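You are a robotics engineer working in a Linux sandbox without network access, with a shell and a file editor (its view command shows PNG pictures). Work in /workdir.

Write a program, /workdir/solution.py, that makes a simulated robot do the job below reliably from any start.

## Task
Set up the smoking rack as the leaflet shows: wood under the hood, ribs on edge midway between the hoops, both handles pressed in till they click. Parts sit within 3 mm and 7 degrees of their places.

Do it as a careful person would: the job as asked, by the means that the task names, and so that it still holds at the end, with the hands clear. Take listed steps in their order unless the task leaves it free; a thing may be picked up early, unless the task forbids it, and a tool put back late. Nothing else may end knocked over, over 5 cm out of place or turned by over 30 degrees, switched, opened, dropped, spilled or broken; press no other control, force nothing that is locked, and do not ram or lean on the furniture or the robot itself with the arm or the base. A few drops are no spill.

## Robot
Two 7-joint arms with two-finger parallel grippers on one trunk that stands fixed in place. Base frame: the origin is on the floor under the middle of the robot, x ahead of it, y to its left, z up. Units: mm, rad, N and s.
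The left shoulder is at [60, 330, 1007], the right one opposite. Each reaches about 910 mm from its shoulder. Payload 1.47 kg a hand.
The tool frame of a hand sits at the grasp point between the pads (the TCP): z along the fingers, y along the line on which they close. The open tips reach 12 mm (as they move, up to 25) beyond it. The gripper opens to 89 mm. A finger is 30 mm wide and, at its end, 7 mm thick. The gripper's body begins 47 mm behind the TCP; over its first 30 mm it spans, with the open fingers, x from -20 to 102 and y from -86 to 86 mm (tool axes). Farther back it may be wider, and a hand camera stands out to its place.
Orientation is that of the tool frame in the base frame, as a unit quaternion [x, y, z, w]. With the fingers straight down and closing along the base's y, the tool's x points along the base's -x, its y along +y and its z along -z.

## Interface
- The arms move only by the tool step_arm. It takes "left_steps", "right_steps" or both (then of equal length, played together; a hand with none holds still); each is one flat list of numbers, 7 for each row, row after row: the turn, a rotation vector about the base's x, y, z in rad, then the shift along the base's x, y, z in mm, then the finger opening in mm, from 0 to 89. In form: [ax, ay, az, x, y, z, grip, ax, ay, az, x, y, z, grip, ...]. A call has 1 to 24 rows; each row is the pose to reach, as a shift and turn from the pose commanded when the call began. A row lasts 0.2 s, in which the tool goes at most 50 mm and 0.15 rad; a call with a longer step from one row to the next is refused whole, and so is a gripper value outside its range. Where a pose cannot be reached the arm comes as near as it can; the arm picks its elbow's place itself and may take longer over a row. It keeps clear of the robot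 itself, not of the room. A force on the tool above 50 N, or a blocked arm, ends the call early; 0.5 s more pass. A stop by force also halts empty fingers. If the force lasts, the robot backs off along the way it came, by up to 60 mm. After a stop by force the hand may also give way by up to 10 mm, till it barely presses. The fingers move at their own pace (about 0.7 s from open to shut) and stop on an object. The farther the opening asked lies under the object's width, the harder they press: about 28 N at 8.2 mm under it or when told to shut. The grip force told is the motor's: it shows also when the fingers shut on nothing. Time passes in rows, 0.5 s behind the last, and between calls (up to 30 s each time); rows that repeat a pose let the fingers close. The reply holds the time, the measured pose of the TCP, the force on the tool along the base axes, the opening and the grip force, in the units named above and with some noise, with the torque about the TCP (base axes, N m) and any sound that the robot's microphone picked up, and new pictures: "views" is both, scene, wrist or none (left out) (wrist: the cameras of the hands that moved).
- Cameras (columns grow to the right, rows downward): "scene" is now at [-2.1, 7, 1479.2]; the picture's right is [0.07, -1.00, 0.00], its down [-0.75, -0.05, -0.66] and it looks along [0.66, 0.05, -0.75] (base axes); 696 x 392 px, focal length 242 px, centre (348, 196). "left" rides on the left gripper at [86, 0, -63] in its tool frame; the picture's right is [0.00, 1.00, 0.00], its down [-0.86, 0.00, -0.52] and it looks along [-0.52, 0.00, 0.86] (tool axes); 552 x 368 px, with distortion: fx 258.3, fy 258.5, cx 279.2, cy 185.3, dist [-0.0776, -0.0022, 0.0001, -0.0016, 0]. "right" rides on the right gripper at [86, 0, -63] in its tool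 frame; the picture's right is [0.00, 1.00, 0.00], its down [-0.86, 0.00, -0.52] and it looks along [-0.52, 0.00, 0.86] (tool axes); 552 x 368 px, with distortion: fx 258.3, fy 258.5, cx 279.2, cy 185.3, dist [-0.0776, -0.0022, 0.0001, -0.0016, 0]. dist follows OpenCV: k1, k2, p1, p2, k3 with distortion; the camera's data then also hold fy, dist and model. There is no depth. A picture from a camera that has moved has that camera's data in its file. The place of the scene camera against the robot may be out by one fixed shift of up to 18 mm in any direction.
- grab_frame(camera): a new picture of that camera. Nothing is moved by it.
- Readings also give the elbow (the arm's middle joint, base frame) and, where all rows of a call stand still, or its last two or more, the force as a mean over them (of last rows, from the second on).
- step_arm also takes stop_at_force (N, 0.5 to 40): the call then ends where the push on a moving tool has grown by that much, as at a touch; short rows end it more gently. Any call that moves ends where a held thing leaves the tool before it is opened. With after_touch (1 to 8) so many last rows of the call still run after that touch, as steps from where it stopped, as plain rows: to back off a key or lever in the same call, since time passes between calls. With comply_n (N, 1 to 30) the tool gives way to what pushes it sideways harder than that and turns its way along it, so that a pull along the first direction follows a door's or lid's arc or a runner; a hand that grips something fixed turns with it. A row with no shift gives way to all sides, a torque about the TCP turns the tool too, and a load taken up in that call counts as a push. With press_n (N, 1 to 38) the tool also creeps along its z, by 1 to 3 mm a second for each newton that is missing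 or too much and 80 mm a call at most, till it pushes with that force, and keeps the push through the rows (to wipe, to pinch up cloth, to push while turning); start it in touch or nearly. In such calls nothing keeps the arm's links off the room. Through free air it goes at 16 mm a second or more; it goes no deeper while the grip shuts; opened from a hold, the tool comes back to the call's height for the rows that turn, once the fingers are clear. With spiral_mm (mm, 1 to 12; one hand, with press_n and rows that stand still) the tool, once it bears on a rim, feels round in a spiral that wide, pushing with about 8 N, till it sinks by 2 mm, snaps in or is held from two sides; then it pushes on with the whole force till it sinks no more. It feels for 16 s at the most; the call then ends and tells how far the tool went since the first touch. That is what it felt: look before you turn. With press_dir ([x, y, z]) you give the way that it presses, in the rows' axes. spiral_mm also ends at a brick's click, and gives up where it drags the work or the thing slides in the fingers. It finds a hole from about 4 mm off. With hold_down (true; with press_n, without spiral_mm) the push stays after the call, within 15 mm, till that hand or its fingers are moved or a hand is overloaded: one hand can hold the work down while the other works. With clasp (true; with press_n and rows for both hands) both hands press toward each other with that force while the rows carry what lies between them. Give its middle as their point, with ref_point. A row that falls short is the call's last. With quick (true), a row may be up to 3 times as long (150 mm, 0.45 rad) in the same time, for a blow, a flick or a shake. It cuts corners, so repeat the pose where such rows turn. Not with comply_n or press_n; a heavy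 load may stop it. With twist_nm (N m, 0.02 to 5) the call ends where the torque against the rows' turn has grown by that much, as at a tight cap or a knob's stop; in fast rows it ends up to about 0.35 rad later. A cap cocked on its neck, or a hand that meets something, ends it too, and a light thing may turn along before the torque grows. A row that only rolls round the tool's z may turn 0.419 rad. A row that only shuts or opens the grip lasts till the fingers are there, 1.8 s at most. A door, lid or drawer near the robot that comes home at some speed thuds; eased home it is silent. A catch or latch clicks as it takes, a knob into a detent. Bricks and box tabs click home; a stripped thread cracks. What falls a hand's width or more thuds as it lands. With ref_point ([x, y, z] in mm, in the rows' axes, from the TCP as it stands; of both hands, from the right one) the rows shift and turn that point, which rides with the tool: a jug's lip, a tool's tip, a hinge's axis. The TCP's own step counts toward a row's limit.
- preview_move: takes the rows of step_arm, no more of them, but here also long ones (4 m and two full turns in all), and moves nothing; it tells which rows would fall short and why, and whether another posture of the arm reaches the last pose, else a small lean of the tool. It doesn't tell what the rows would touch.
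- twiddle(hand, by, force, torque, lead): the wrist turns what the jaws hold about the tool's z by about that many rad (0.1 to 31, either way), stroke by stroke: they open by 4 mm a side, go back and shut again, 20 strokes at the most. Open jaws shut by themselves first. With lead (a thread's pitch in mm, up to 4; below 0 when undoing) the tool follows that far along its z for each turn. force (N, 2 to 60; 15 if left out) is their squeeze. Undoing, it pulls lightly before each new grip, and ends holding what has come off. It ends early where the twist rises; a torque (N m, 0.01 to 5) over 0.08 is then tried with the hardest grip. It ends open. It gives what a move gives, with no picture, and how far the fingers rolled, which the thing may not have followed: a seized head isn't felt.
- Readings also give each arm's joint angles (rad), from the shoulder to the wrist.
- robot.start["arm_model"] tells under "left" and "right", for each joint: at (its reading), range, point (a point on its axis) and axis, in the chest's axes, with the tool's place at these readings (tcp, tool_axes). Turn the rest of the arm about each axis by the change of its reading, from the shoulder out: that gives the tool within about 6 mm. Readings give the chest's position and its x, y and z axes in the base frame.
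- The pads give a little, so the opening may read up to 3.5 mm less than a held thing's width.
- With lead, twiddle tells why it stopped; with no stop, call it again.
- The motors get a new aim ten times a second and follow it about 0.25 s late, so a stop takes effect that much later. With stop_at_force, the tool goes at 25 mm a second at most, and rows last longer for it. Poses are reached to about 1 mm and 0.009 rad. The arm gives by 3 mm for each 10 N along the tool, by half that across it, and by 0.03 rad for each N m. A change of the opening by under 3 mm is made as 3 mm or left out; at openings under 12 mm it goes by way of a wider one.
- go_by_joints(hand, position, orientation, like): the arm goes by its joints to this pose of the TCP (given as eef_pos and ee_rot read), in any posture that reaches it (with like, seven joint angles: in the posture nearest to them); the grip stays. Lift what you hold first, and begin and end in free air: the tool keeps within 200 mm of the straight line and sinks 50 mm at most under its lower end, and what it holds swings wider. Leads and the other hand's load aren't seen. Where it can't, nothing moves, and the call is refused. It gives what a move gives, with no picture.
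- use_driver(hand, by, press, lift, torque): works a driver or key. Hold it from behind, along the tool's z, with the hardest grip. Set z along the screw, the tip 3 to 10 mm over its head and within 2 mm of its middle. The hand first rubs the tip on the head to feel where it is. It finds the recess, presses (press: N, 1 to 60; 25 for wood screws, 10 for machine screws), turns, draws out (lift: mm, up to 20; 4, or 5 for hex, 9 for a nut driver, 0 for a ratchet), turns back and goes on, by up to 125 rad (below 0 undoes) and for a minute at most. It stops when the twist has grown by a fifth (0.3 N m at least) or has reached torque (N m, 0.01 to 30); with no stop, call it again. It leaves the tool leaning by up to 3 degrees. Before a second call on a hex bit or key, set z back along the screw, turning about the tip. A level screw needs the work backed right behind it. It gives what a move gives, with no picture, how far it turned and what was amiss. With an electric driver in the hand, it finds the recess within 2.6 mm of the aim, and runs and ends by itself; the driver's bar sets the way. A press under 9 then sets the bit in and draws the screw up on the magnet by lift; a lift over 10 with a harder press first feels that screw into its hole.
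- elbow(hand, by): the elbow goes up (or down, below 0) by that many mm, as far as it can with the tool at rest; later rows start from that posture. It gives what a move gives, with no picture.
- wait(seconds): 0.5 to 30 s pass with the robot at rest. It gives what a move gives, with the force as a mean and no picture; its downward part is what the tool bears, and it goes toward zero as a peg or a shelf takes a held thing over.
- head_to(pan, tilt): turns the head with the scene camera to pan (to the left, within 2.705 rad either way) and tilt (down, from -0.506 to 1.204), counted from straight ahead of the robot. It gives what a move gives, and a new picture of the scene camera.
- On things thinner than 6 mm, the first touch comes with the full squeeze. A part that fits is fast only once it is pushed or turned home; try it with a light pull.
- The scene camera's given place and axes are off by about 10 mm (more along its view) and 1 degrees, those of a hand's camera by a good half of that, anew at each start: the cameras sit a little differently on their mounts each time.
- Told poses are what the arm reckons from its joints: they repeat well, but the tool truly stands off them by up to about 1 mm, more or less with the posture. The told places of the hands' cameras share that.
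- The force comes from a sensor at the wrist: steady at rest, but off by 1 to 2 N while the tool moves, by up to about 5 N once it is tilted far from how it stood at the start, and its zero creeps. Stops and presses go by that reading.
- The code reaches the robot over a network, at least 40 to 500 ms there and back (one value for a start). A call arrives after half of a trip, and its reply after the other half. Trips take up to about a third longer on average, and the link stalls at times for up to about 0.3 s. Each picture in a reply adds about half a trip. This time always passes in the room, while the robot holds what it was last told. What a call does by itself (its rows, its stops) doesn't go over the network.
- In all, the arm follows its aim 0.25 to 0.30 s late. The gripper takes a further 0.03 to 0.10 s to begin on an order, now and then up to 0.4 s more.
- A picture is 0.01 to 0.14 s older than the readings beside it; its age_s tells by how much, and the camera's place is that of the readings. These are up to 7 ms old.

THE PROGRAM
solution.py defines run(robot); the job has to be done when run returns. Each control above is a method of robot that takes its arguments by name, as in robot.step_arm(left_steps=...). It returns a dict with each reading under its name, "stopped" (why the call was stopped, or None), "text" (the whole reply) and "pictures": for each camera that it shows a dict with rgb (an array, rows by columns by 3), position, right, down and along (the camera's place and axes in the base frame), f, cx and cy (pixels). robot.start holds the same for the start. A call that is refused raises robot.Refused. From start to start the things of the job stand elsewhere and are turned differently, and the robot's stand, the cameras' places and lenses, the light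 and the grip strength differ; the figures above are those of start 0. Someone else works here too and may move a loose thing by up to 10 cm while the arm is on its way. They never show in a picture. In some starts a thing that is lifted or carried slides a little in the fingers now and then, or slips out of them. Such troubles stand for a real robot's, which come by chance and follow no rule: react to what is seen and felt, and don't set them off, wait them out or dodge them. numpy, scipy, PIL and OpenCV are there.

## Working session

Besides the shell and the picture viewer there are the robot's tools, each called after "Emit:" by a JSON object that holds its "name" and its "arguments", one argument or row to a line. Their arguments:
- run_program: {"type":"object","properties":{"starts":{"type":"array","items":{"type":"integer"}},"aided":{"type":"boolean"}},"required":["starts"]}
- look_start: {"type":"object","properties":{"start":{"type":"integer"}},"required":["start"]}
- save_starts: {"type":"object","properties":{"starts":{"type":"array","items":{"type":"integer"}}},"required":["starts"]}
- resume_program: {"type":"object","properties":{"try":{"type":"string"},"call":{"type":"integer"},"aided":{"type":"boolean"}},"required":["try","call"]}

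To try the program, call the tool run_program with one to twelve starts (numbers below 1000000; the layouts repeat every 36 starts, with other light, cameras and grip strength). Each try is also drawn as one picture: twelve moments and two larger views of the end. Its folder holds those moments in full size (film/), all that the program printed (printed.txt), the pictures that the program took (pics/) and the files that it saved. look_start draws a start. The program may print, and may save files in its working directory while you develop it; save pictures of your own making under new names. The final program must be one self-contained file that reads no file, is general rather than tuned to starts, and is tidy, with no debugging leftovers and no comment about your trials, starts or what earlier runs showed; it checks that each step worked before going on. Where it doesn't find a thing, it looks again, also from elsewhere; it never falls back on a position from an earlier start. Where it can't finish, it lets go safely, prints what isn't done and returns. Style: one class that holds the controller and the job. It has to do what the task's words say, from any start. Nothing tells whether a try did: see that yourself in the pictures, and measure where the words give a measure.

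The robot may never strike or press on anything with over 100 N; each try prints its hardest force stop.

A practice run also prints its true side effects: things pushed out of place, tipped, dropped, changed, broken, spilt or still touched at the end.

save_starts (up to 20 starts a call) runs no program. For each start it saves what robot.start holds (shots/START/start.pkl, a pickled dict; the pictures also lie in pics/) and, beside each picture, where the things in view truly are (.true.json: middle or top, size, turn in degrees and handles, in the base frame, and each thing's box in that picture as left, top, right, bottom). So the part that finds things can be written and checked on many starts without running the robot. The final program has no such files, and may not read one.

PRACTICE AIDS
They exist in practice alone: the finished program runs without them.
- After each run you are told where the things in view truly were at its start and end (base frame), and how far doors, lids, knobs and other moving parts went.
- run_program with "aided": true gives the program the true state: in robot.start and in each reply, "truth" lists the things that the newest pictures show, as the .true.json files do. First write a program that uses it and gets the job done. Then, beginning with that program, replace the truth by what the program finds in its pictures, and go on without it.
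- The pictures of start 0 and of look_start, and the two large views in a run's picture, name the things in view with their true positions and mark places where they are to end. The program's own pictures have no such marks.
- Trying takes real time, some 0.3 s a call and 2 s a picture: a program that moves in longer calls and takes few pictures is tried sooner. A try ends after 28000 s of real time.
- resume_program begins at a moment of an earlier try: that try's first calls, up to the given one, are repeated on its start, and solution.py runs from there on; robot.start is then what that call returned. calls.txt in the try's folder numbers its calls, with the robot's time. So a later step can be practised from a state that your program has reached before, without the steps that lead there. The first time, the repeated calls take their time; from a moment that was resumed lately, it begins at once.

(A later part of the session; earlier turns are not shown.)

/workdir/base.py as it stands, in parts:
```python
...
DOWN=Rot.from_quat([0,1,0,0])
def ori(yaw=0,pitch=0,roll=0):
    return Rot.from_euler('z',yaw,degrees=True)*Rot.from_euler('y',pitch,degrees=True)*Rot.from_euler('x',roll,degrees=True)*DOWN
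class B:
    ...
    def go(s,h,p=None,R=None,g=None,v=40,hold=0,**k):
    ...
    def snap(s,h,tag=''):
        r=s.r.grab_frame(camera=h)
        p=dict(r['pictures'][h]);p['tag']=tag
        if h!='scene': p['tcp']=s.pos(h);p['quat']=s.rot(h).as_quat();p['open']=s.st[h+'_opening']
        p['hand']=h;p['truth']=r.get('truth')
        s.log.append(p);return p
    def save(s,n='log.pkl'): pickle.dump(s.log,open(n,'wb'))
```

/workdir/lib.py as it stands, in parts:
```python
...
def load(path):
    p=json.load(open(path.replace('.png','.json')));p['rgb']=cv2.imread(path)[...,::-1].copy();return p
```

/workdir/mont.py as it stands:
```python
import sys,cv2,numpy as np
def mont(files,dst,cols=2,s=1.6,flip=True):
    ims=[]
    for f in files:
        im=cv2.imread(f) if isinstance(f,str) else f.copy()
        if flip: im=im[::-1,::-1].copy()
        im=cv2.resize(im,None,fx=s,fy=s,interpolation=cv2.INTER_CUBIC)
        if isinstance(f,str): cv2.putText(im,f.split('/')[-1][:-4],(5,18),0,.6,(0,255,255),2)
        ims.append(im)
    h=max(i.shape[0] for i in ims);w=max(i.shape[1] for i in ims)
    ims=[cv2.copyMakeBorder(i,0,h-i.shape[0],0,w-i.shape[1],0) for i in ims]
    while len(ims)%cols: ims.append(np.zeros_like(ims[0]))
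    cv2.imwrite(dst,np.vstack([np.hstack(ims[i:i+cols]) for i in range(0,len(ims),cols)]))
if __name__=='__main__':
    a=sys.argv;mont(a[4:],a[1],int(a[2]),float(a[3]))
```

View /workdir/v/a.png

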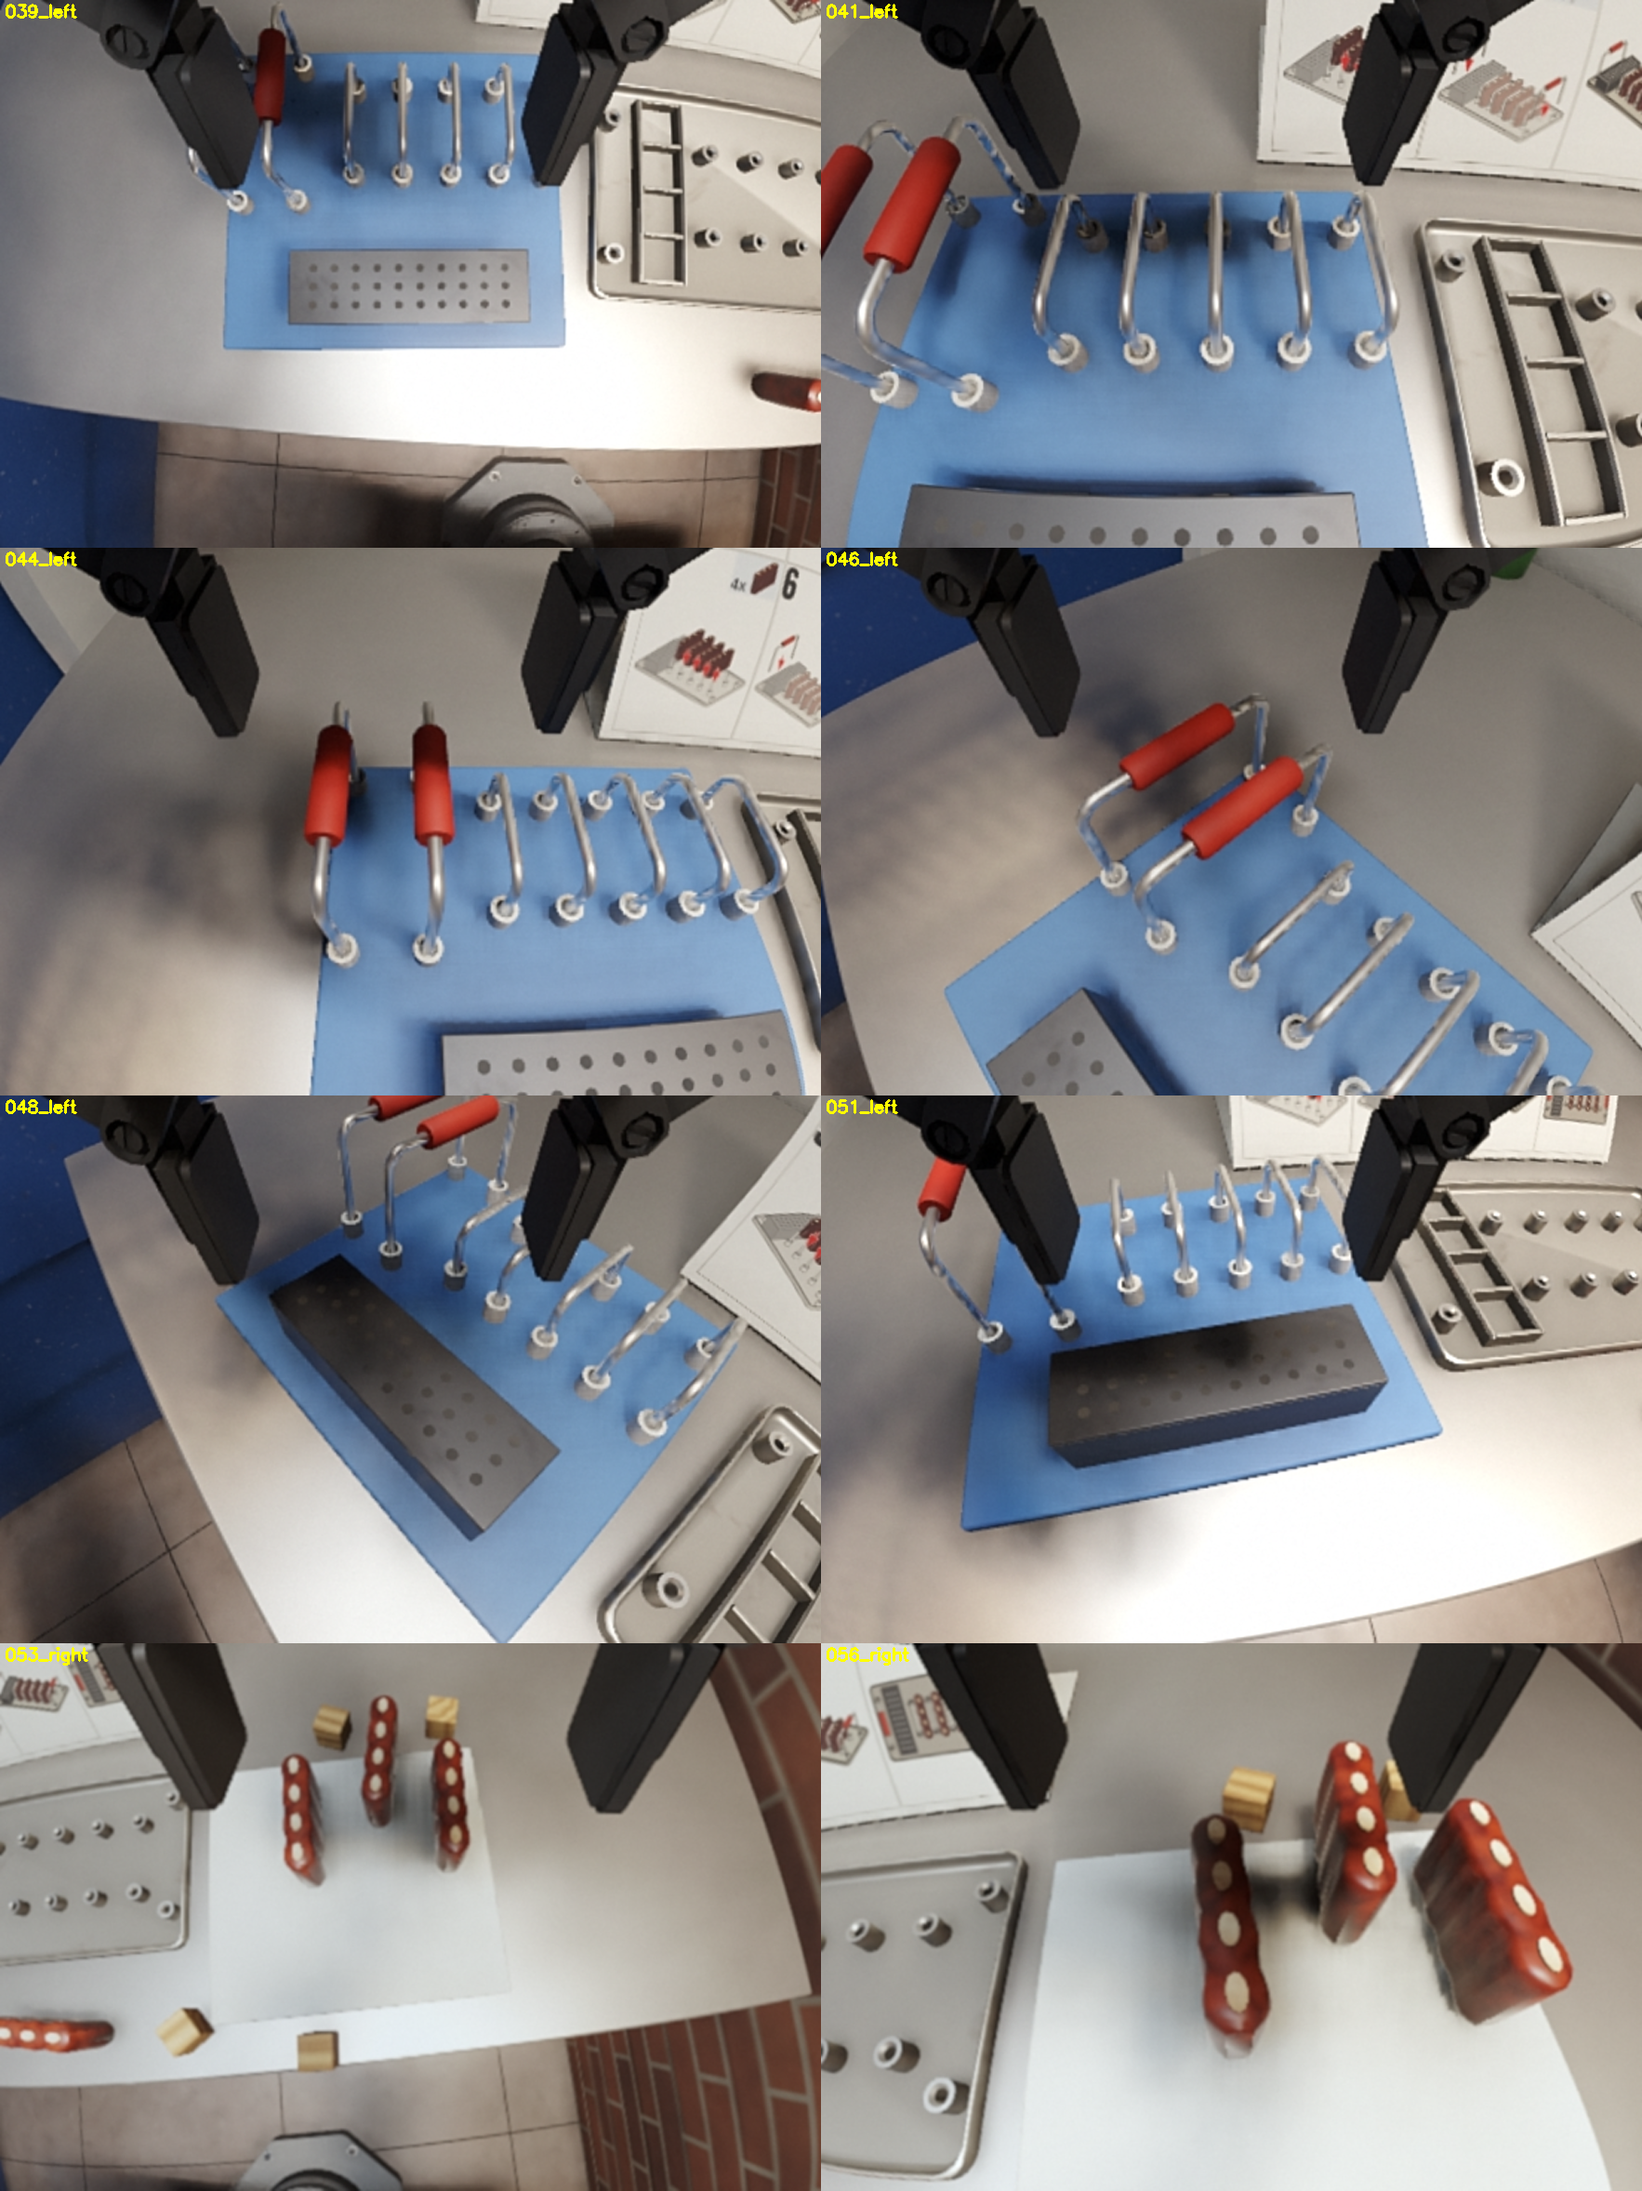

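```bash
cd /workdir; cat > kin.py <<'E'
import numpy as np,pickle
from scipy.spatial.transform import Rotation as Rot
from scipy.optimize import least_squares
def ori(yaw=0,pitch=0,roll=0):
    return Rot.from_euler('ZYX',[yaw,-pitch,180+roll],degrees=True)
def fk(m,q):
    R=np.eye(3);t=np.zeros(3)
    for a,p,d in zip(m['axis'],m['point'],np.array(q)-m['at']):
        r=Rot.from_rotvec(np.array(a)/np.linalg.norm(a)*d).as_matrix();p=np.array(p)
        t=t+R@(p-r@p);R=R@r
    return R@m['tcp']+t+[0,0,1007],R@np.array(m['tool_axes']).T
def ik(m,p,R,q0):
    lo,hi=np.array(m['range']).T
    def f(q):
        a,b=fk(m,q);return np.r_[a-p,200*Rot.from_matrix(b@R.as_matrix().T).as_rotvec(),.3*(q-q0),3*q[2]]
    s=least_squares(f,q0,bounds=(lo,hi));return s.x,np.linalg.norm(s.fun[:6])
if __name__=='__main__':
    d=pickle.load(open('shots/0/start.pkl','rb'))
    print(ori(0,30).as_matrix().round(2))
    for h,sg in(('left',1),('right',-1)):
        m=d['arm_model'][h]
        for p,o in [((480,330,1000),(0,30)),((700,330,790),(0,30)),((700,0,790),(0,0)),((700,-100,790),(0,30)),((700,-160,790),(0,30)),((700,-200,790),(0,45)),((540,0,770),(0,0)),((560,300,790),(-90,30)),((560,300,790),(90,30)),((846,253,770),(0,30))]:
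            q,e=ik(m,np.array(p)*[1,sg,1],ori(o[0]*sg,o[1]),np.array([0,.3,0,1.6,0,1,0]))
            print(h,p,o,q.round(2),round(e,1))
E
python kin.py
python - <<'E'
s=open('/workdir/base.py').read()
s=s.replace("""    return Rot.from_euler('z',yaw,degrees=True)*Rot.from_euler('y',pitch,degrees=True)*Rot.from_euler('x',roll,degrees=True)*DOWN""","""    return Rot.from_euler('ZYX',[yaw,-pitch,180+roll],degrees=True)""")
open('/workdir/base.py','w').write(s)
E
```

```text
[[ 0.87 -0.    0.5 ]
 [ 0.   -1.   -0.  ]
 [ 0.5   0.   -0.87]]
left (480, 330, 1000) (0, 30) [ 0.   -0.53  0.    2.64 -0.    0.5   0.  ] 0.0
left (700, 330, 790) (0, 30) [ 0.    0.6  -0.    2.   -0.    0.02  0.  ] 0.0
left (700, 0, 790) (0, 0) [ 0.48  1.22  0.    0.63 -0.    1.29  0.48] 0.0
left (700, -100, 790) (0, 30) [ 0.65  1.03 -0.01  1.14 -0.54  0.61  1.04] 0.0
left (700, -160, 790) (0, 30) [ 0.73  1.28 -0.01  0.68 -0.46  0.83  0.98] 0.0
left (700, -200, 790) (0, 45) [ 0.79  1.36 -0.01  0.63 -0.83  0.74  1.31] 0.0
left (540, 0, 770) (0, 0) [ 0.6   0.63  0.    1.75 -0.    0.76  0.6 ] 0.0
left (560, 300, 790) (-90, 30) [-0.13  0.44  0.01  2.05  0.71  0.86 -2.22] 0.0
left (560, 300, 790) (90, 30) [ 0.25  0.47 -0.01  1.99 -0.64  0.93  2.27] 0.0
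left (846, 253, 770) (0, 30) [ 0.1   1.09 -0.    1.15 -0.13  0.39  0.21] 0.0
right (480, 330, 1000) (0, 30) [ 0.   -0.53  0.    2.64 -0.    0.5   0.  ] 0.0
right (700, 330, 790) (0, 30) [ 0.    0.6   0.    2.    0.    0.02 -0.  ] 0.0
right (700, 0, 790) (0, 0) [ 0.48  1.23  0.    0.62 -0.    1.29  0.48] 0.0
right (700, -100, 790) (0, 30) [ 0.65  1.03 -0.01  1.14 -0.54  0.61  1.04] 0.0
right (700, -160, 790) (0, 30) [ 0.73  1.28 -0.01  0.67 -0.46  0.83  0.98] 0.0
right (700, -200, 790) (0, 45) [ 0.79  1.36 -0.01  0.62 -0.83  0.74  1.31] 0.0
right (540, 0, 770) (0, 0) [ 0.6   0.63  0.    1.75 -0.    0.76  0.6 ] 0.0
right (560, 300, 790) (-90, 30) [-0.13  0.44  0.01  2.05  0.71  0.86 -2.22] 0.0
right (560, 300, 790) (90, 30) [ 0.25  0.47 -0.01  1.99 -0.64  0.93  2.27] 0.0
right (846, 253, 770) (0, 30) [ 0.1   1.09 -0.    1.15 -0.13  0.39  0.21] 0.0
```

```bash
cd /workdir; python - <<'E'
from kin import *
d=pickle.load(open('shots/0/start.pkl','rb'))
m=d['arm_model']['left']
lo,hi=np.array(m['range']).T
for p,o in [((560,330,960),(0,20)),((560,400,960),(0,20)),((600,330,960),(0,30))]:
  for j3 in (0,.4,.8,1.2,1.6):
    R=ori(*o)
    def f(q):
        a,b=fk(m,q);return np.r_[a-p,200*Rot.from_matrix(b@R.as_matrix().T).as_rotvec(),100*(q[2]-j3)]
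    s=least_squares(f,[-j3,.4,j3,2,0,.8,0],bounds=(lo,hi));print(p,o,s.x.round(2),s.cost.round(2))
E
cat > ex2.py <<'E'
def run(robot):
    b=B(robot)
    T=robot.start['truth'];T=T['things'] if isinstance(T,dict) else T
    pan=[t for t in T if t['name']=='smoking pan'][0];c=np.array(pan['centre']);ya=(pan['yaw']+180)%180-90
    hood=[t for t in T if t['name']=='smoke hood'][0];hc=np.array(hood['centre'])
    for h,sg in(('left',1),('right',-1)):
        b.st=robot.go_by_joints(hand=h,position=[560,400*sg,980],orientation=list(map(float,ori(0,20).as_quat())),like=[-.9,.3,.8,2.1,-.4,.7,0])
        print(b.st['text'])
    for h,sg in(('left',1),('right',-1)):
        def v(dx,dy,z,yaw,pitch,roll=0,g=None,tag='pan'):
            b.go(h,(c[0]+dx,c[1]+dy,z),ori(ya+yaw*sg,pitch,roll),g=g,hold=1);b.snap(h,tag)
        b.go(h,(620,300*sg,950),ori(0,30),hold=1);b.snap(h,'survey')
        if sg<0:
            b.go(h,(620,-450,950),ori(0,30),hold=1);b.snap(h,'survey')
        b.go(h,(620,100*sg,950),ori(0,30),hold=1);b.snap(h,'survey')
        y0=np.clip(c[1]*sg,-20,200)*sg-c[1]
        v(-70,y0,900,0,30)
        v(-60,y0+40*sg,850,-40,30,g=60)
        v(-80,y0+40*sg,850,-80,20,g=35)
        v(-70,y0+60*sg,850,30,30,g=24)
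        v(-60,y0+60*sg,840,0,5,g=6)
        v(-60,y0+20*sg,840,0,45,g=89)
        v(-60,y0+20*sg,820,0,30)
        v(-10,y0+60*sg,820,0,30)
        if sg>0:
            b.go(h,(hc[0],hc[1],900),ori(0,30),hold=1);b.snap(h,'mat')
            b.go(h,(hc[0]+60,hc[1],880),ori(0,30),hold=1);b.snap(h,'mat')
            b.go(h,(hc[0]+100,hc[1]-20,880),ori(0,30),hold=1);b.snap(h,'mat')
            b.go(h,(hc[0]+100,hc[1]+100,880),ori(0,15),hold=1);b.snap(h,'mat')
            b.go(h,(hc[0],hc[1],880),ori(-90,20),hold=1);b.snap(h,'mat')
        b.go(h,(560,400*sg,980),ori(0,20))
    b.snap('scene','scene')
    b.save()
E
cat base.py ex2.py > solution.py
```

```text
(560, 330, 960) (0, 20) [ 0.   -0.11  0.    2.3  -0.    0.6   0.  ] 0.0
(560, 330, 960) (0, 20) [-0.41 -0.11  0.4   2.3   0.08  0.6  -0.06] 0.0
(560, 330, 960) (0, 20) [-0.81 -0.15  0.8   2.3   0.19  0.61 -0.14] 0.0
(560, 330, 960) (0, 20) [-1.24 -0.29  1.2   2.28  0.46  0.66 -0.33] 0.0
(560, 330, 960) (0, 20) [-1.61  0.57  1.74  2.21 -0.82  0.84  0.57] 141.96
(560, 400, 960) (0, 20) [-0.15 -0.09 -0.    2.28  0.09  0.6  -0.22] 0.0
(560, 400, 960) (0, 20) [-0.56 -0.09  0.4   2.28  0.16  0.61 -0.27] 0.0
(560, 400, 960) (0, 20) [-0.97 -0.12  0.8   2.28  0.25  0.62 -0.33] 0.0
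(560, 400, 960) (0, 20) [-1.39 -0.24  1.2   2.26  0.46  0.67 -0.49] 0.0
(560, 400, 960) (0, 20) [-1.75  0.54  1.72  2.2  -0.73  0.79  0.36] 100.91
(600, 330, 960) (0, 30) [ 0.   -0.04 -0.    2.32 -0.    0.33  0.  ] 0.0
(600, 330, 960) (0, 30) [-0.4  -0.04  0.4   2.32  0.04  0.33 -0.03] 0.0
(600, 330, 960) (0, 30) [-0.8  -0.05  0.8   2.32  0.1   0.33 -0.07] 0.0
(600, 330, 960) (0, 30) [-1.19 -0.1   1.2   2.32  0.24  0.34 -0.17] 0.0
(600, 330, 960) (0, 30) [-1.6   0.4   1.63  2.26 -0.83  0.5   0.59] 9.02
```

Emit:
{"name": "run_program", "arguments": {
  "starts": [1,6,12],
  "aided": true
}}

```text
start 1: the program ran to its end; ended at 69 s after 57 calls; force stops 0; side effects: none; picture: runs/005_start1/film.png
truly, at the start (base frame, mm): smoking pan middle [706.0, -5.0, 749.0], turned -90.0 degrees; hickory chunk middle [547.0, -99.0, 754.0], turned 147.0 degrees; hickory chunk middle [572.0, -267.0, 764.0], turned -136.0 degrees; hickory chunk middle [578.0, -384.0, 764.0], turned -84.0 degrees; hickory chunk middle [617.0, -491.0, 754.0], turned -173.0 degrees; smoke hood middle [589.0, 292.0, 768.0], turned -1.0 degrees; wire hoop middle [708.0, 187.0, 775.0], turned -91.0 degrees; wire hoop middle [709.0, 223.0, 775.0], turned -91.0 degrees; wire hoop middle [709.0, 259.0, 775.0], turned -91.0 degrees; wire hoop middle [710.0, 295.0, 775.0], turned -91.0 degrees; wire hoop middle [710.0, 331.0, 775.0], turned -91.0 degrees; rib portion middle [733.0, -203.0, 779.0], turned -89.0 degrees; rib portion middle [698.0, -298.0, 779.0], turned -91.0 degrees; rib portion middle [697.0, -360.0, 779.0], turned -93.0 degrees; rib portion middle [696.0, -422.0, 779.0], turned -95.0 degrees; carrying handle middle [711.0, 373.0, 794.0], turned -91.0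 degrees
truly, at the end (base frame, mm): smoking pan middle [706.0, -5.0, 749.0], turned -90.0 degrees; hickory chunk middle [547.0, -99.0, 754.0], turned 147.0 degrees; hickory chunk middle [572.0, -267.0, 764.0], turned -136.0 degrees; hickory chunk middle [578.0, -384.0, 764.0], turned -84.0 degrees; hickory chunk middle [617.0, -491.0, 754.0], turned -173.0 degrees; smoke hood middle [589.0, 292.0, 768.0], turned -1.0 degrees; wire hoop middle [708.0, 187.0, 775.0], turned -91.0 degrees; wire hoop middle [709.0, 223.0, 775.0], turned -91.0 degrees; wire hoop middle [709.0, 259.0, 775.0], turned -91.0 degrees; wire hoop middle [710.0, 295.0, 775.0], turned -91.0 degrees; wire hoop middle [710.0, 331.0, 775.0], turned -91.0 degrees; rib portion middle [733.0, -203.0, 779.0], turned -89.0 degrees; rib portion middle [698.0, -298.0, 779.0], turned -91.0 degrees; rib portion middle [697.0, -360.0, 779.0], turned -93.0 degrees; rib portion middle [696.0, -422.0, 779.0], turned -95.0 degrees; carrying handle middle [711.0, 373.0, 794.0], turned -91.0 degrees
3, 0.1, 0.1] M [0.0, -0.03, 0.02] open 88.7 0.1 J [-1.068, 0.667, 1.18, 1.923, -0.319, 0.949, -1.365]  
left t 42.0 to [560. 400. 980.] err [-0.3  0.6 -0.1] [-0.13 -0.28  0.09] F [-0.2, -0.3, 0.4] M [0.03, -0.01, 0.01] open 88.7 0.1 J [-2.239, 0.227, 2.121, 2.25, -0.232, 0.668, 0.017]  
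right t 43.8 to [ 620. -300.  950.] err [-0.3  0.6 -0.1] [ 0.25  0.09 -0.05] F [-0.3, 0.4, -0.5] M [-0.05, -0.09, -0.03] open 88.7 0.0 J [-0.321, 0.047, 0.375, 2.258, -0.12, 0.321, 0.155]  
right t 45.8 to [ 620. -450.  950.] err [ 0.  -1.2  0.3] [-0.3  -0.27 -0.2 ] F [0.2, 0.7, -0.7] M [-0.09, -0.03, -0.04] open 88.7 0.1 J [-0.499, 0.087, 0.279, 2.203, 0.251, 0.347, -0.44]  
right t 48.7 to [ 620. -100.  950.] err [0.2 0.7 0.3] [0.13 0.09 0.39] F [0.0, 0.2, -0.7] M [-0.01, -0.07, -0.01] open 88.7 0.1 J [-0.021, 0.225, 0.468, 2.011, -0.63, 0.522, 0.895]  
right t 50.4 to [636.  -5. 900.] err [ 0.1  0.  -0.6] [ 0.03  0.09 -0.11] F [0.0, 0.3, -0.6] M [-0.03, -0.06, 0.0] open 88.7 0.1 J [0.22, 0.496, 0.398, 1.759, -0.836, 0.613, 1.162]  
right t 52.6 to [646. -45. 850.] err [ 0.1 -0.5 -0.1] [ 0.01 -0.08 -0.18] F [0.2, 0.5, -0.8] M [-0.02, -0.04, -0.01] open 60.1 0.0 J [-0.262, 0.654, 0.717, 1.897, -0.724, 0.29, 0.201]  
right t 54.8 to [626. -45. 850.] err [-0.2  0.2  0. ] [0.2  0.01 0.04] F [0.3, 0.3, -0.6] M [0.0, 0.02, 0.01] open 34.7 0.0 J [-0.442, 0.902, 1.063, 1.676, -0.637, 0.813, -0.649]  
right t 58.7 to [636. -65. 850.] err [0.1 0.4 0.6] [-0. -0. -0.] F [-0.1, 0.8, -1.1] M [-0.13, -0.1, -0.04] open 23.9 0.1 J [0.286, 0.565, 0.311, 1.728, -0.913, 0.815, 1.686]  
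right t 60.7 to [646. -65. 840.] err [-0.1 -0.1 -0.1] [0.11 0.07 0.  ] F [-0.2, 0.6, -0.7] M [-0.08, -0.05, 0.0] open 5.9 0.1 J [-0.002, 0.747, 0.588, 1.485, -0.513, 0.979, 0.724]  
right t 62.7 to [646. -25. 840.] err [ 0.  -0.2 -0.6] [-0.17 -0.03 -0.19] F [0.1, 0.5, -0.4] M [-0.04, -0.04, -0.05] open 88.7 0.0 J [0.396, 0.553, 0.127, 1.848, -1.546, 0.403, 1.869]  
right t 64.1 to [646. -25. 820.] err [0.3 0.  0.3] [-0.22  0.34 -0.06] F [0.0, 0.8, -0.6] M [-0.08, -0.07, -0.05] open 88.7 0.1 J [0.23, 0.628, 0.314, 1.773, -1.007, 0.478, 1.293]  
right t 65.6 to [696. -65. 820.] err [-0.4 -0.6  0. ] [ 0.11 -0.27  0.03] F [-0.2, 0.5, -0.8] M [-0.05, -0.11, -0.03] open 88.7 0.1 J [0.143, 0.698, 0.312, 1.676, -0.958, 0.447, 1.147]  
right t 68.4 to [ 560. -400.  980.] err [-0.7  1.3  0. ] [ 0.43 -0.17  0.19] F [0.2, 0.4, -0.5] M [-0.05, 0.0, -0.02] open 88.7 0.1 J [-0.672, -0.133, 0.504, 2.248, 0.202, 0.67, -0.3]

start 6: the program ran to its end; ended at 66 s after 57 calls; force stops 0; side effects: none; picture: runs/005_start6/film.png
truly, at the start (base frame, mm): smoking pan middle [701.0, -20.0, 749.0], turned 93.0 degrees; hickory chunk middle [506.0, -279.0, 754.0], turned 123.0 degrees; hickory chunk middle [532.0, -197.0, 760.0], turned -45.0 degrees; hickory chunk middle [560.0, -385.0, 764.0], turned -68.0 degrees; hickory chunk middle [546.0, -457.0, 764.0], turned 67.0 degrees; smoke hood middle [559.0, 276.0, 768.0], turned 30.0 degrees; wire hoop middle [698.0, 182.0, 775.0], turned -90.0 degrees; wire hoop middle [698.0, 218.0, 775.0], turned -90.0 degrees; wire hoop middle [697.0, 254.0, 775.0], turned -90.0 degrees; wire hoop middle [697.0, 290.0, 775.0], turned -90.0 degrees; wire hoop middle [697.0, 326.0, 775.0], turned -90.0 degrees; rib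 portion middle [699.0, -243.0, 779.0], turned -87.0 degrees; rib portion middle [760.0, -296.0, 779.0], turned -102.0 degrees; rib portion middle [701.0, -366.0, 779.0], turned -91.0 degrees; rib portion middle [719.0, -427.0, 779.0], turned -114.0 degrees; carrying handle middle [697.0, 368.0, 794.0], turned -90.0 degrees
truly, at the end (base frame, mm): smoking pan middle [701.0, -20.0, 749.0], turned 93.0 degrees; hickory chunk middle [506.0, -279.0, 754.0], turned 123.0 degrees; hickory chunk middle [532.0, -197.0, 760.0], turned -45.0 degrees; hickory chunk middle [560.0, -385.0, 764.0], turned -68.0 degrees; hickory chunk middle [546.0, -457.0, 764.0], turned 67.0 degrees; smoke hood middle [559.0, 276.0, 768.0], turned 30.0 degrees; wire hoop middle [698.0, 182.0, 775.0], turned -90.0 degrees; wire hoop middle [698.0, 218.0, 775.0], turned -90.0 degrees; wire hoop middle [697.0, 254.0, 775.0], turned -90.0 degrees; wire hoop middle [697.0, 290.0, 775.0], turned -90.0 degrees; wire hoop middle [697.0, 326.0, 775.0], turned -90.0 degrees; rib portion middle [699.0, -243.0, 779.0], turned -87.0 degrees; rib portion middle [760.0, -296.0, 779.0], turned -102.0 degrees; rib portion middle [701.0, -366.0, 779.0], turned -91.0 degrees; rib portion middle [719.0, -427.0, 779.0], turned -114.0 degrees; carrying handle middle [697.0, 368.0, 794.0], turned -90.0 degrees
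F [0.9, 0.4, 0.2] M [-0.04, 0.13, -0.04] open 88.3 0.1 J [-1.107, 0.494, 1.183, 2.073, -0.147, 0.86, -1.456]  
left t 40.0 to [560. 400. 980.] err [0.2 0.2 0.2] [-0.31 -0.17  0.41] F [0.2, -0.4, 0.3] M [0.06, 0.06, 0.02] open 88.3 0.0 J [-1.539, -0.436, 1.271, 2.208, 0.702, 0.822, -0.642]  
right t 42.3 to [ 620. -300.  950.] err [ 0.1 -1.2  0.4] [0.05 0.34 0.25] F [-0.3, 0.1, 0.3] M [-0.01, -0.01, -0.01] open 88.8 0.0 J [-0.326, 0.047, 0.379, 2.253, -0.117, 0.328, 0.143]  
right t 44.8 to [ 620. -450.  950.] err [-0.2  1.7 -0.5] [ 0.11 -0.27  0.03] F [-0.4, 0.0, 0.4] M [0.03, -0.03, 0.0] open 88.8 0.1 J [-0.504, 0.087, 0.288, 2.204, 0.26, 0.347, -0.445]  
right t 47.5 to [ 620. -100.  950.] err [-0.1  0.9  0.2] [-0.33 -0.02 -0.09] F [-0.5, 0.0, 0.9] M [0.0, 0.0, 0.0] open 88.8 0.1 J [-0.017, 0.227, 0.469, 2.005, -0.646, 0.534, 0.913]  
right t 49.1 to [631. -20. 900.] err [ 0.9 -1.  -0.2] [-0.01 -0.16 -0.28] F [-0.1, 0.3, 0.1] M [-0.04, -0.02, -0.03] open 88.8 0.0 J [0.166, 0.452, 0.41, 1.834, -0.836, 0.546, 1.105]  
right t 51.2 to [641. -60. 850.] err [-0.8 -0.1  0.4] [-0.03  0.33  0.15] F [-0.1, 0.0, 0.2] M [0.0, -0.01, -0.01] open 60.0 0.0 J [-0.353, 0.656, 0.785, 1.936, -0.684, 0.298, 0.077]  
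right t 53.3 to [621. -60. 850.] err [ 0.  -0.1 -0.1] [-0.01 -0.04  0.24] F [0.2, 0.2, 0.2] M [-0.02, 0.03, 0.02] open 34.8 0.2 J [-0.494, 0.904, 1.091, 1.705, -0.637, 0.833, -0.719]  
right t 57.0 to [631. -80. 850.] err [0.4 0.8 0.2] [-0.06 -0.29 -0.3 ] F [-0.3, 0.5, 0.2] M [-0.06, -0.03, -0.03] open 24.0 0.0 J [0.269, 0.515, 0.29, 1.81, -0.929, 0.742, 1.658]  
right t 58.9 to [641. -80. 840.] err [ 0.2 -0.5 -0.3] [ 0.08 -0.04  0.44] F [0.0, 0.3, 0.4] M [-0.04, -0.01, -0.01] open 6.0 0.1 J [-0.033, 0.707, 0.579, 1.55, -0.492, 0.944, 0.642]  
right t 60.9 to [641. -40. 840.] err [ 0.1 -0.2  0. ] [ 0.3   0.19 -0.14] F [-0.2, -0.1, 0.2] M [0.03, 0.0, 0.0] open 88.3 0.0 J [0.396, 0.518, 0.068, 1.894, -1.628, 0.304, 1.908]  
right t 62.2 to [641. -40. 820.] err [-0.2  0.2 -0.2] [-0.25  0.09  0.14] F [-0.3, 0.1, 0.4] M [0.0, -0.01, -0.02] open 88.3 0.1 J [0.225, 0.586, 0.272, 1.843, -0.997, 0.396, 1.234]  
right t 63.5 to [691. -80. 820.] err [-0.1 -0.8  0. ] [-0.01 -0.27 -0.28] F [-0.1, 0.4, 0.0] M [-0.04, -0.01, -0.04] open 88.3 0.1 J [0.129, 0.663, 0.283, 1.738, -0.93, 0.38, 1.075]  
right t 66.3 to [ 560. -400.  980.] err [0.1 0.8 0.4] [0.19 0.19 0.27] F [-0.2, 0.1, 0.2] M [0.0, -0.02, -0.02] open 88.3 0.0 J [-0.656, -0.126, 0.49, 2.239, 0.188, 0.681, -0.29]

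start 12: the program ran to its end; ended at 72 s after 57 calls; force stops 0; side effects: none; picture: runs/005_start12/film.png
truly, at the start (base frame, mm): smoking pan middle [690.0, -139.0, 749.0], turned -97.0 degrees; hickory chunk middle [520.0, -352.0, 764.0], turned -82.0 degrees; hickory chunk middle [554.0, -191.0, 754.0], turned 150.0 degrees; hickory chunk middle [484.0, -513.0, 759.0], turned 85.0 degrees; hickory chunk middle [735.0, -563.0, 764.0], turned -11.0 degrees; smoke hood middle [615.0, 174.0, 768.0], turned -5.0 degrees; wire hoop middle [726.0, 60.0, 775.0], turned -95.0 degrees; wire hoop middle [729.0, 96.0, 775.0], turned -95.0 degrees; wire hoop middle [732.0, 131.0, 775.0], turned -95.0 degrees; wire hoop middle [736.0, 167.0, 775.0], turned -95.0 degrees; wire hoop middle [739.0, 203.0, 775.0], turned -95.0 degrees; rib portion middle [679.0, -362.0, 779.0], turned -95.0 degrees; rib portion middle [672.0, -423.0, 779.0], turned -97.0 degrees; rib portion middle [665.0, -485.0, 779.0], turned -99.0 degrees; rib portion middle [658.0, -546.0, 779.0], turned -101.0 degrees; carrying handle middle [743.0, 245.0, 794.0], turned -95.0 degrees
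truly, at the end (base frame, mm): smoking pan middle [690.0, -139.0, 749.0], turned -97.0 degrees; hickory chunk middle [520.0, -352.0, 764.0], turned -82.0 degrees; hickory chunk middle [554.0, -191.0, 754.0], turned 150.0 degrees; hickory chunk middle [484.0, -513.0, 759.0], turned 85.0 degrees; hickory chunk middle [735.0, -563.0, 764.0], turned -11.0 degrees; smoke hood middle [615.0, 174.0, 768.0], turned -5.0 degrees; wire hoop middle [726.0, 60.0, 775.0], turned -95.0 degrees; wire hoop middle [729.0, 96.0, 775.0], turned -95.0 degrees; wire hoop middle [732.0, 131.0, 775.0], turned -95.0 degrees; wire hoop middle [736.0, 167.0, 775.0], turned -95.0 degrees; wire hoop middle [739.0, 203.0, 775.0], turned -95.0 degrees; rib portion middle [679.0, -362.0, 779.0], turned -95.0 degrees; rib portion middle [672.0, -423.0, 779.0], turned -97.0 degrees; rib portion middle [665.0, -485.0, 779.0], turned -99.0 degrees; rib portion middle [658.0, -546.0, 779.0], turned -101.0 degrees; carrying handle middle [743.0, 245.0, 794.0], turned -95.0 degrees
-0.04, -0.01, 0.02] open 88.7 0.0 J [-0.759, 0.752, 1.126, 1.801, -0.41, 0.913, -1.119]  
left t 44.3 to [560. 400. 980.] err [-0.8  0.3  0. ] [-0.21 -0.15 -0.15] F [-0.2, -0.7, 0.0] M [0.09, -0.03, 0.04] open 88.7 0.0 J [-2.183, 0.25, 2.07, 2.246, -0.267, 0.681, 0.038]  
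right t 46.0 to [ 620. -300.  950.] err [-0.2  0.7  0.1] [ 0.3  -0.16  0.2 ] F [0.8, 0.0, 0.5] M [0.02, 0.12, -0.02] open 88.7 0.1 J [-0.326, 0.045, 0.38, 2.262, -0.113, 0.311, 0.147]  
right t 48.1 to [ 620. -450.  950.] err [ 0.4 -1.  -0.3] [-0.05 -0.02 -0.25] F [0.6, 0.2, 0.6] M [-0.02, 0.11, -0.03] open 88.7 0.0 J [-0.504, 0.089, 0.284, 2.197, 0.246, 0.354, -0.433]  
right t 51.3 to [ 620. -100.  950.] err [0.  0.6 0.3] [-0.16 -0.13 -0.28] F [0.9, 0.3, 0.6] M [-0.02, 0.14, -0.04] open 88.7 0.0 J [-0.016, 0.225, 0.466, 2.007, -0.642, 0.531, 0.913]  
right t 52.9 to [ 620. -139.  900.] err [-0.5 -0.3  0.1] [ 0.25 -0.09  0.3 ] F [0.7, 0.1, 0.5] M [0.01, 0.12, -0.03] open 88.7 0.1 J [0.003, 0.265, 0.363, 2.087, -0.798, 0.438, 1.119]  
right t 55.1 to [ 630. -179.  850.] err [0.3 0.3 0.4] [-0.29 -0.07  0.  ] F [0.6, 0.2, 0.4] M [-0.02, 0.09, 0.01] open 59.8 0.1 J [-0.59, 0.494, 0.787, 2.161, -0.564, 0.173, 0.009]  
right t 57.5 to [ 610. -179.  850.] err [-0.5 -0.5  0. ] [0.3  0.29 0.13] F [0.3, -0.2, -0.1] M [0.03, 0.05, 0.02] open 34.7 0.0 J [-0.833, 0.773, 1.143, 1.946, -0.562, 0.731, -0.747]  
right t 61.5 to [ 620. -199.  850.] err [ 0.6  0.4 -0.2] [-0.13  0.21 -0.12] F [0.4, 0.2, 0.3] M [0.0, 0.06, -0.04] open 24.1 0.0 J [0.072, 0.379, 0.284, 2.011, -0.937, 0.679, 1.695]  
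right t 63.7 to [ 630. -199.  840.] err [0.  0.1 0.2] [-0.03  0.06 -0.12] F [0.1, 0.5, 0.0] M [-0.08, 0.02, -0.01] open 6.1 0.1 J [-0.253, 0.539, 0.559, 1.799, -0.419, 0.831, 0.632]  
right t 65.9 to [ 630. -159.  840.] err [-0.4  0.1 -0.2] [ 0.08  0.24 -0.05] F [1.2, -0.3, 0.5] M [0.06, 0.15, -0.01] open 88.7 0.0 J [0.262, 0.382, 0.03, 2.082, -1.778, 0.3, 2.08]  
right t 67.5 to [ 630. -159.  820.] err [ 0.4 -0.2 -0.2] [-0.08 -0.07 -0.26] F [0.7, 0.1, 0.7] M [0.01, 0.13, -0.02] open 88.7 0.1 J [0.122, 0.436, 0.161, 2.061, -1.051, 0.293, 1.342]  
right t 69.1 to [ 680. -199.  820.] err [ 0.2 -0.6 -0.2] [-0.01 -0.19  0.35] F [0.6, -0.1, 0.4] M [0.03, 0.09, -0.03] open 88.7 0.0 J [0.01, 0.534, 0.187, 1.934, -0.951, 0.279, 1.134]  
right t 71.8 to [ 560. -400.  980.] err [-0.4  0.8  0.5] [ 0.   -0.04  0.  ] F [0.4, 0.4, 0.0] M [-0.04, 0.06, -0.04] open 88.7 0.0 J [-0.654, -0.131, 0.489, 2.246, 0.185, 0.672, -0.283]
```

```bash
cd /workdir; python - <<'E'
import pickle
from mont import mont
L=pickle.load(open('runs/005_start6/log.pkl','rb'))
mont([p['rgb'][...,::-1] for p in L[:-1]],'v/a.png',4,.85,False)
E
grep -v '^left_\|^right_\|chest' runs/005_start6/printed.txt | cut -c1-230 | head -30
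```

```text
t: 3.7
t: 7.0
left t 8.5 to [620. 300. 950.] err [-0.3 -0.5  0.3] [-0.11  0.45 -0.03] F [-0.2, -0.7, 0.5] M [0.1, 0.03, 0.05] open 88.8 0.2 J [-0.262, 0.047, 0.316, 2.251, -0.117, 0.332, 0.15]  
left t 10.4 to [620. 100. 950.] err [-0.3  0.5  0.3] [-0.11 -0.27 -0.03] F [0.0, -0.9, 0.8] M [0.11, 0.09, 0.06] open 88.8 0.1 J [-0.026, 0.22, 0.471, 2.018, -0.642, 0.515, 0.911]  
left t 12.2 to [631. -20. 900.] err [ 0.2  0.2 -0.4] [ 0.37 -0.04  0.07] F [0.0, -0.8, 0.9] M [0.1, 0.1, 0.05] open 88.8 0.1 J [0.288, 0.536, 0.396, 1.688, -0.86, 0.693, 1.25]  
left t 14.1 to [641.  20. 850.] err [ 0.1  0.4 -0.3] [-0.16 -0.13  0.04] F [0.7, -0.3, 0.4] M [0.07, 0.13, -0.02] open 60.0 0.0 J [-0.164, 0.648, 0.661, 1.871, -0.777, 0.293, 0.349]  
left t 16.2 to [621.  20. 850.] err [ 0.2 -0.6  0.2] [-0.03  0.31 -0.03] F [0.7, 0.2, -0.1] M [-0.02, 0.1, -0.04] open 34.8 0.0 J [-0.375, 0.895, 1.038, 1.663, -0.649, 0.794, -0.546]  
left t 19.9 to [631.  40. 850.] err [-0.5  0.1 -0.2] [-0.06  0.14 -0.17] F [-0.5, -1.1, 0.1] M [0.14, -0.04, 0.05] open 24.0 0.1 J [0.342, 0.607, 0.316, 1.656, -0.894, 0.892, 1.74]  
left t 21.8 to [641.  40. 840.] err [-0.1  0.3  0.3] [-0.15  0.18  0.32] F [0.3, -0.1, 0.3] M [0.02, 0.04, 0.0] open 6.0 0.2 J [0.054, 0.771, 0.583, 1.442, -0.522, 1.004, 0.82]  
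left t 23.9 to [641.   0. 840.] err [0.5 0.5 0.4] [ 0.22 -0.17  0.07] F [-0.2, -1.4, 0.4] M [0.15, 0.05, 0.14] open 88.3 0.1 J [0.431, 0.581, 0.168, 1.805, -1.48, 0.503, 1.868]  
left t 25.2 to [641.   0. 820.] err [-0.1 -0.4 -0.5] [0.11 0.32 0.12] F [-0.1, -0.9, 0.5] M [0.11, 0.04, 0.06] open 88.3 0.0 J [0.278, 0.663, 0.335, 1.712, -1.016, 0.559, 1.377]  
left t 26.5 to [691.  40. 820.] err [ 0.4 -0.4  0.3] [-0.01 -0.27 -0.28] F [0.2, -0.9, 0.5] M [0.12, 0.08, 0.07] open 88.3 0.1 J [0.194, 0.726, 0.328, 1.621, -0.977, 0.524, 1.236]  
left t 29.1 to [559. 276. 900.] err [-0.7  0.6 -0.6] [ 0.02 -0.16  0.36] F [0.4, -0.8, 0.6] M [0.11, 0.11, 0.06] open 88.3 0.0 J [-0.349, -0.033, 0.436, 2.517, -0.265, 0.134, 0.351]  
left t 30.4 to [619. 276. 880.] err [ 0.8 -0.2  0.6] [ 0.17 -0.02 -0.19] F [-0.1, -0.9, 0.4] M [0.12, 0.04, 0.07] open 88.3 0.1 J [-0.314, 0.209, 0.368, 2.279, -0.567, 0.166, 0.559]  
left t 31.8 to [659. 256. 880.] err [-0.7 -0.5 -0.1] [ 0.06 -0.02 -0.22] F [-0.1, -0.6, 0.5] M [0.08, 0.05, 0.05] open 88.3 0.1 J [-0.272, 0.33, 0.375, 2.112, -0.651, 0.241, 0.646]  
left t 33.6 to [659. 376. 880.] err [ 0.6  0.5 -0.1] [-0.29 -0.06  0.42] F [0.0, -0.3, 0.6] M [0.04, 0.03, 0.01] open 88.3 0.1 J [-0.578, 0.419, 0.536, 1.904, -0.305, 0.628, 0.127]  
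left t 36.9 to [559. 276. 880.] err [-0.5  0.   0.4] [ 0.29 -0.23 -0.37] F [0.9, 0.4, 0.2] M [-0.04, 0.13, -0.04] open 88.3 0.1 J [-1.107, 0.494, 1.183, 2.073, -0.147, 0.86, -1.456]  
left t 40.0 to [560. 400. 980.] err [0.2 0.2 0.2] [-0.31 -0.17  0.41] F [0.2, -0.4, 0.3] M [0.06, 0.06, 0.02] open 88.3 0.0 J [-1.539, -0.436, 1.271, 2.208, 0.702, 0.822, -0.642]  
right t 42.3 to [ 620. -300.  950.] err [ 0.1 -1.2  0.4] [0.05 0.34 0.25] F [-0.3, 0.1, 0.3] M [-0.01, -0.01, -0.01] open 88.8 0.0 J [-0.326, 0.047, 0.379, 2.253, -0.117, 0.328, 0.143]  
right t 44.8 to [ 620. -450.  950.] err [-0.2  1.7 -0.5] [ 0.11 -0.27  0.03] F [-0.4, 0.0, 0.4] M [0.03, -0.03, 0.0] open 88.8 0.1 J [-0.504, 0.087, 0.288, 2.204, 0.26, 0.347, -0.445]  
right t 47.5 to [ 620. -100.  950.] err [-0.1  0.9  0.2] [-0.33 -0.02 -0.09] F [-0.5, 0.0, 0.9] M [0.0, 0.0, 0.0] open 88.8 0.1 J [-0.017, 0.227, 0.469, 2.005, -0.646, 0.534, 0.913]  
right t 49.1 to [631. -20. 900.] err [ 0.9 -1.  -0.2] [-0.01 -0.16 -0.28] F [-0.1, 0.3, 0.1] M [-0.04, -0.02, -0.03] open 88.8 0.0 J [0.166, 0.452, 0.41, 1.834, -0.836, 0.546, 1.105]  
right t 51.2 to [641. -60. 850.] err [-0.8 -0.1  0.4] [-0.03  0.33  0.15] F [-0.1, 0.0, 0.2] M [0.0, -0.01, -0.01] open 60.0 0.0 J [-0.353, 0.656, 0.785, 1.936, -0.684, 0.298, 0.077]  
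right t 53.3 to [621. -60. 850.] err [ 0.  -0.1 -0.1] [-0.01 -0.04  0.24] F [0.2, 0.2, 0.2] M [-0.02, 0.03, 0.02] open 34.8 0.2 J [-0.494, 0.904, 1.091, 1.705, -0.637, 0.833, -0.719]  
right t 57.0 to [631. -80. 850.] err [0.4 0.8 0.2] [-0.06 -0.29 -0.3 ] F [-0.3, 0.5, 0.2] M [-0.06, -0.03, -0.03] open 24.0 0.0 J [0.269, 0.515, 0.29, 1.81, -0.929, 0.742, 1.658]  
right t 58.9 to [641. -80. 840.] err [ 0.2 -0.5 -0.3] [ 0.08 -0.04  0.44] F [0.0, 0.3, 0.4] M [-0.04, -0.01, -0.01] open 6.0 0.1 J [-0.033, 0.707, 0.579, 1.55, -0.492, 0.944, 0.642]  
right t 60.9 to [641. -40. 840.] err [ 0.1 -0.2  0. ] [ 0.3   0.19 -0.14] F [-0.2, -0.1, 0.2] M [0.03, 0.0, 0.0] open 88.3 0.0 J [0.396, 0.518, 0.068, 1.894, -1.628, 0.304, 1.908]  
right t 62.2 to [641. -40. 820.] err [-0.2  0.2 -0.2] [-0.25  0.09  0.14] F [-0.3, 0.1, 0.4] M [0.0, -0.01, -0.02] open 88.3 0.1 J [0.225, 0.586, 0.272, 1.843, -0.997, 0.396, 1.234]  
right t 63.5 to [691. -80. 820.] err [-0.1 -0.8  0. ] [-0.01 -0.27 -0.28] F [-0.1, 0.4, 0.0] M [-0.04, -0.01, -0.04] open 88.3 0.1 J [0.129, 0.663, 0.283, 1.738, -0.93, 0.38, 1.075]  
right t 66.3 to [ 560. -400.  980.] err [0.1 0.8 0.4] [0.19 0.19 0.27] F [-0.2, 0.1, 0.2] M [0.0, -0.02, -0.02] open 88.3 0.0 J [-0.656, -0.126, 0.49, 2.239, 0.188, 0.681, -0.29]  
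```

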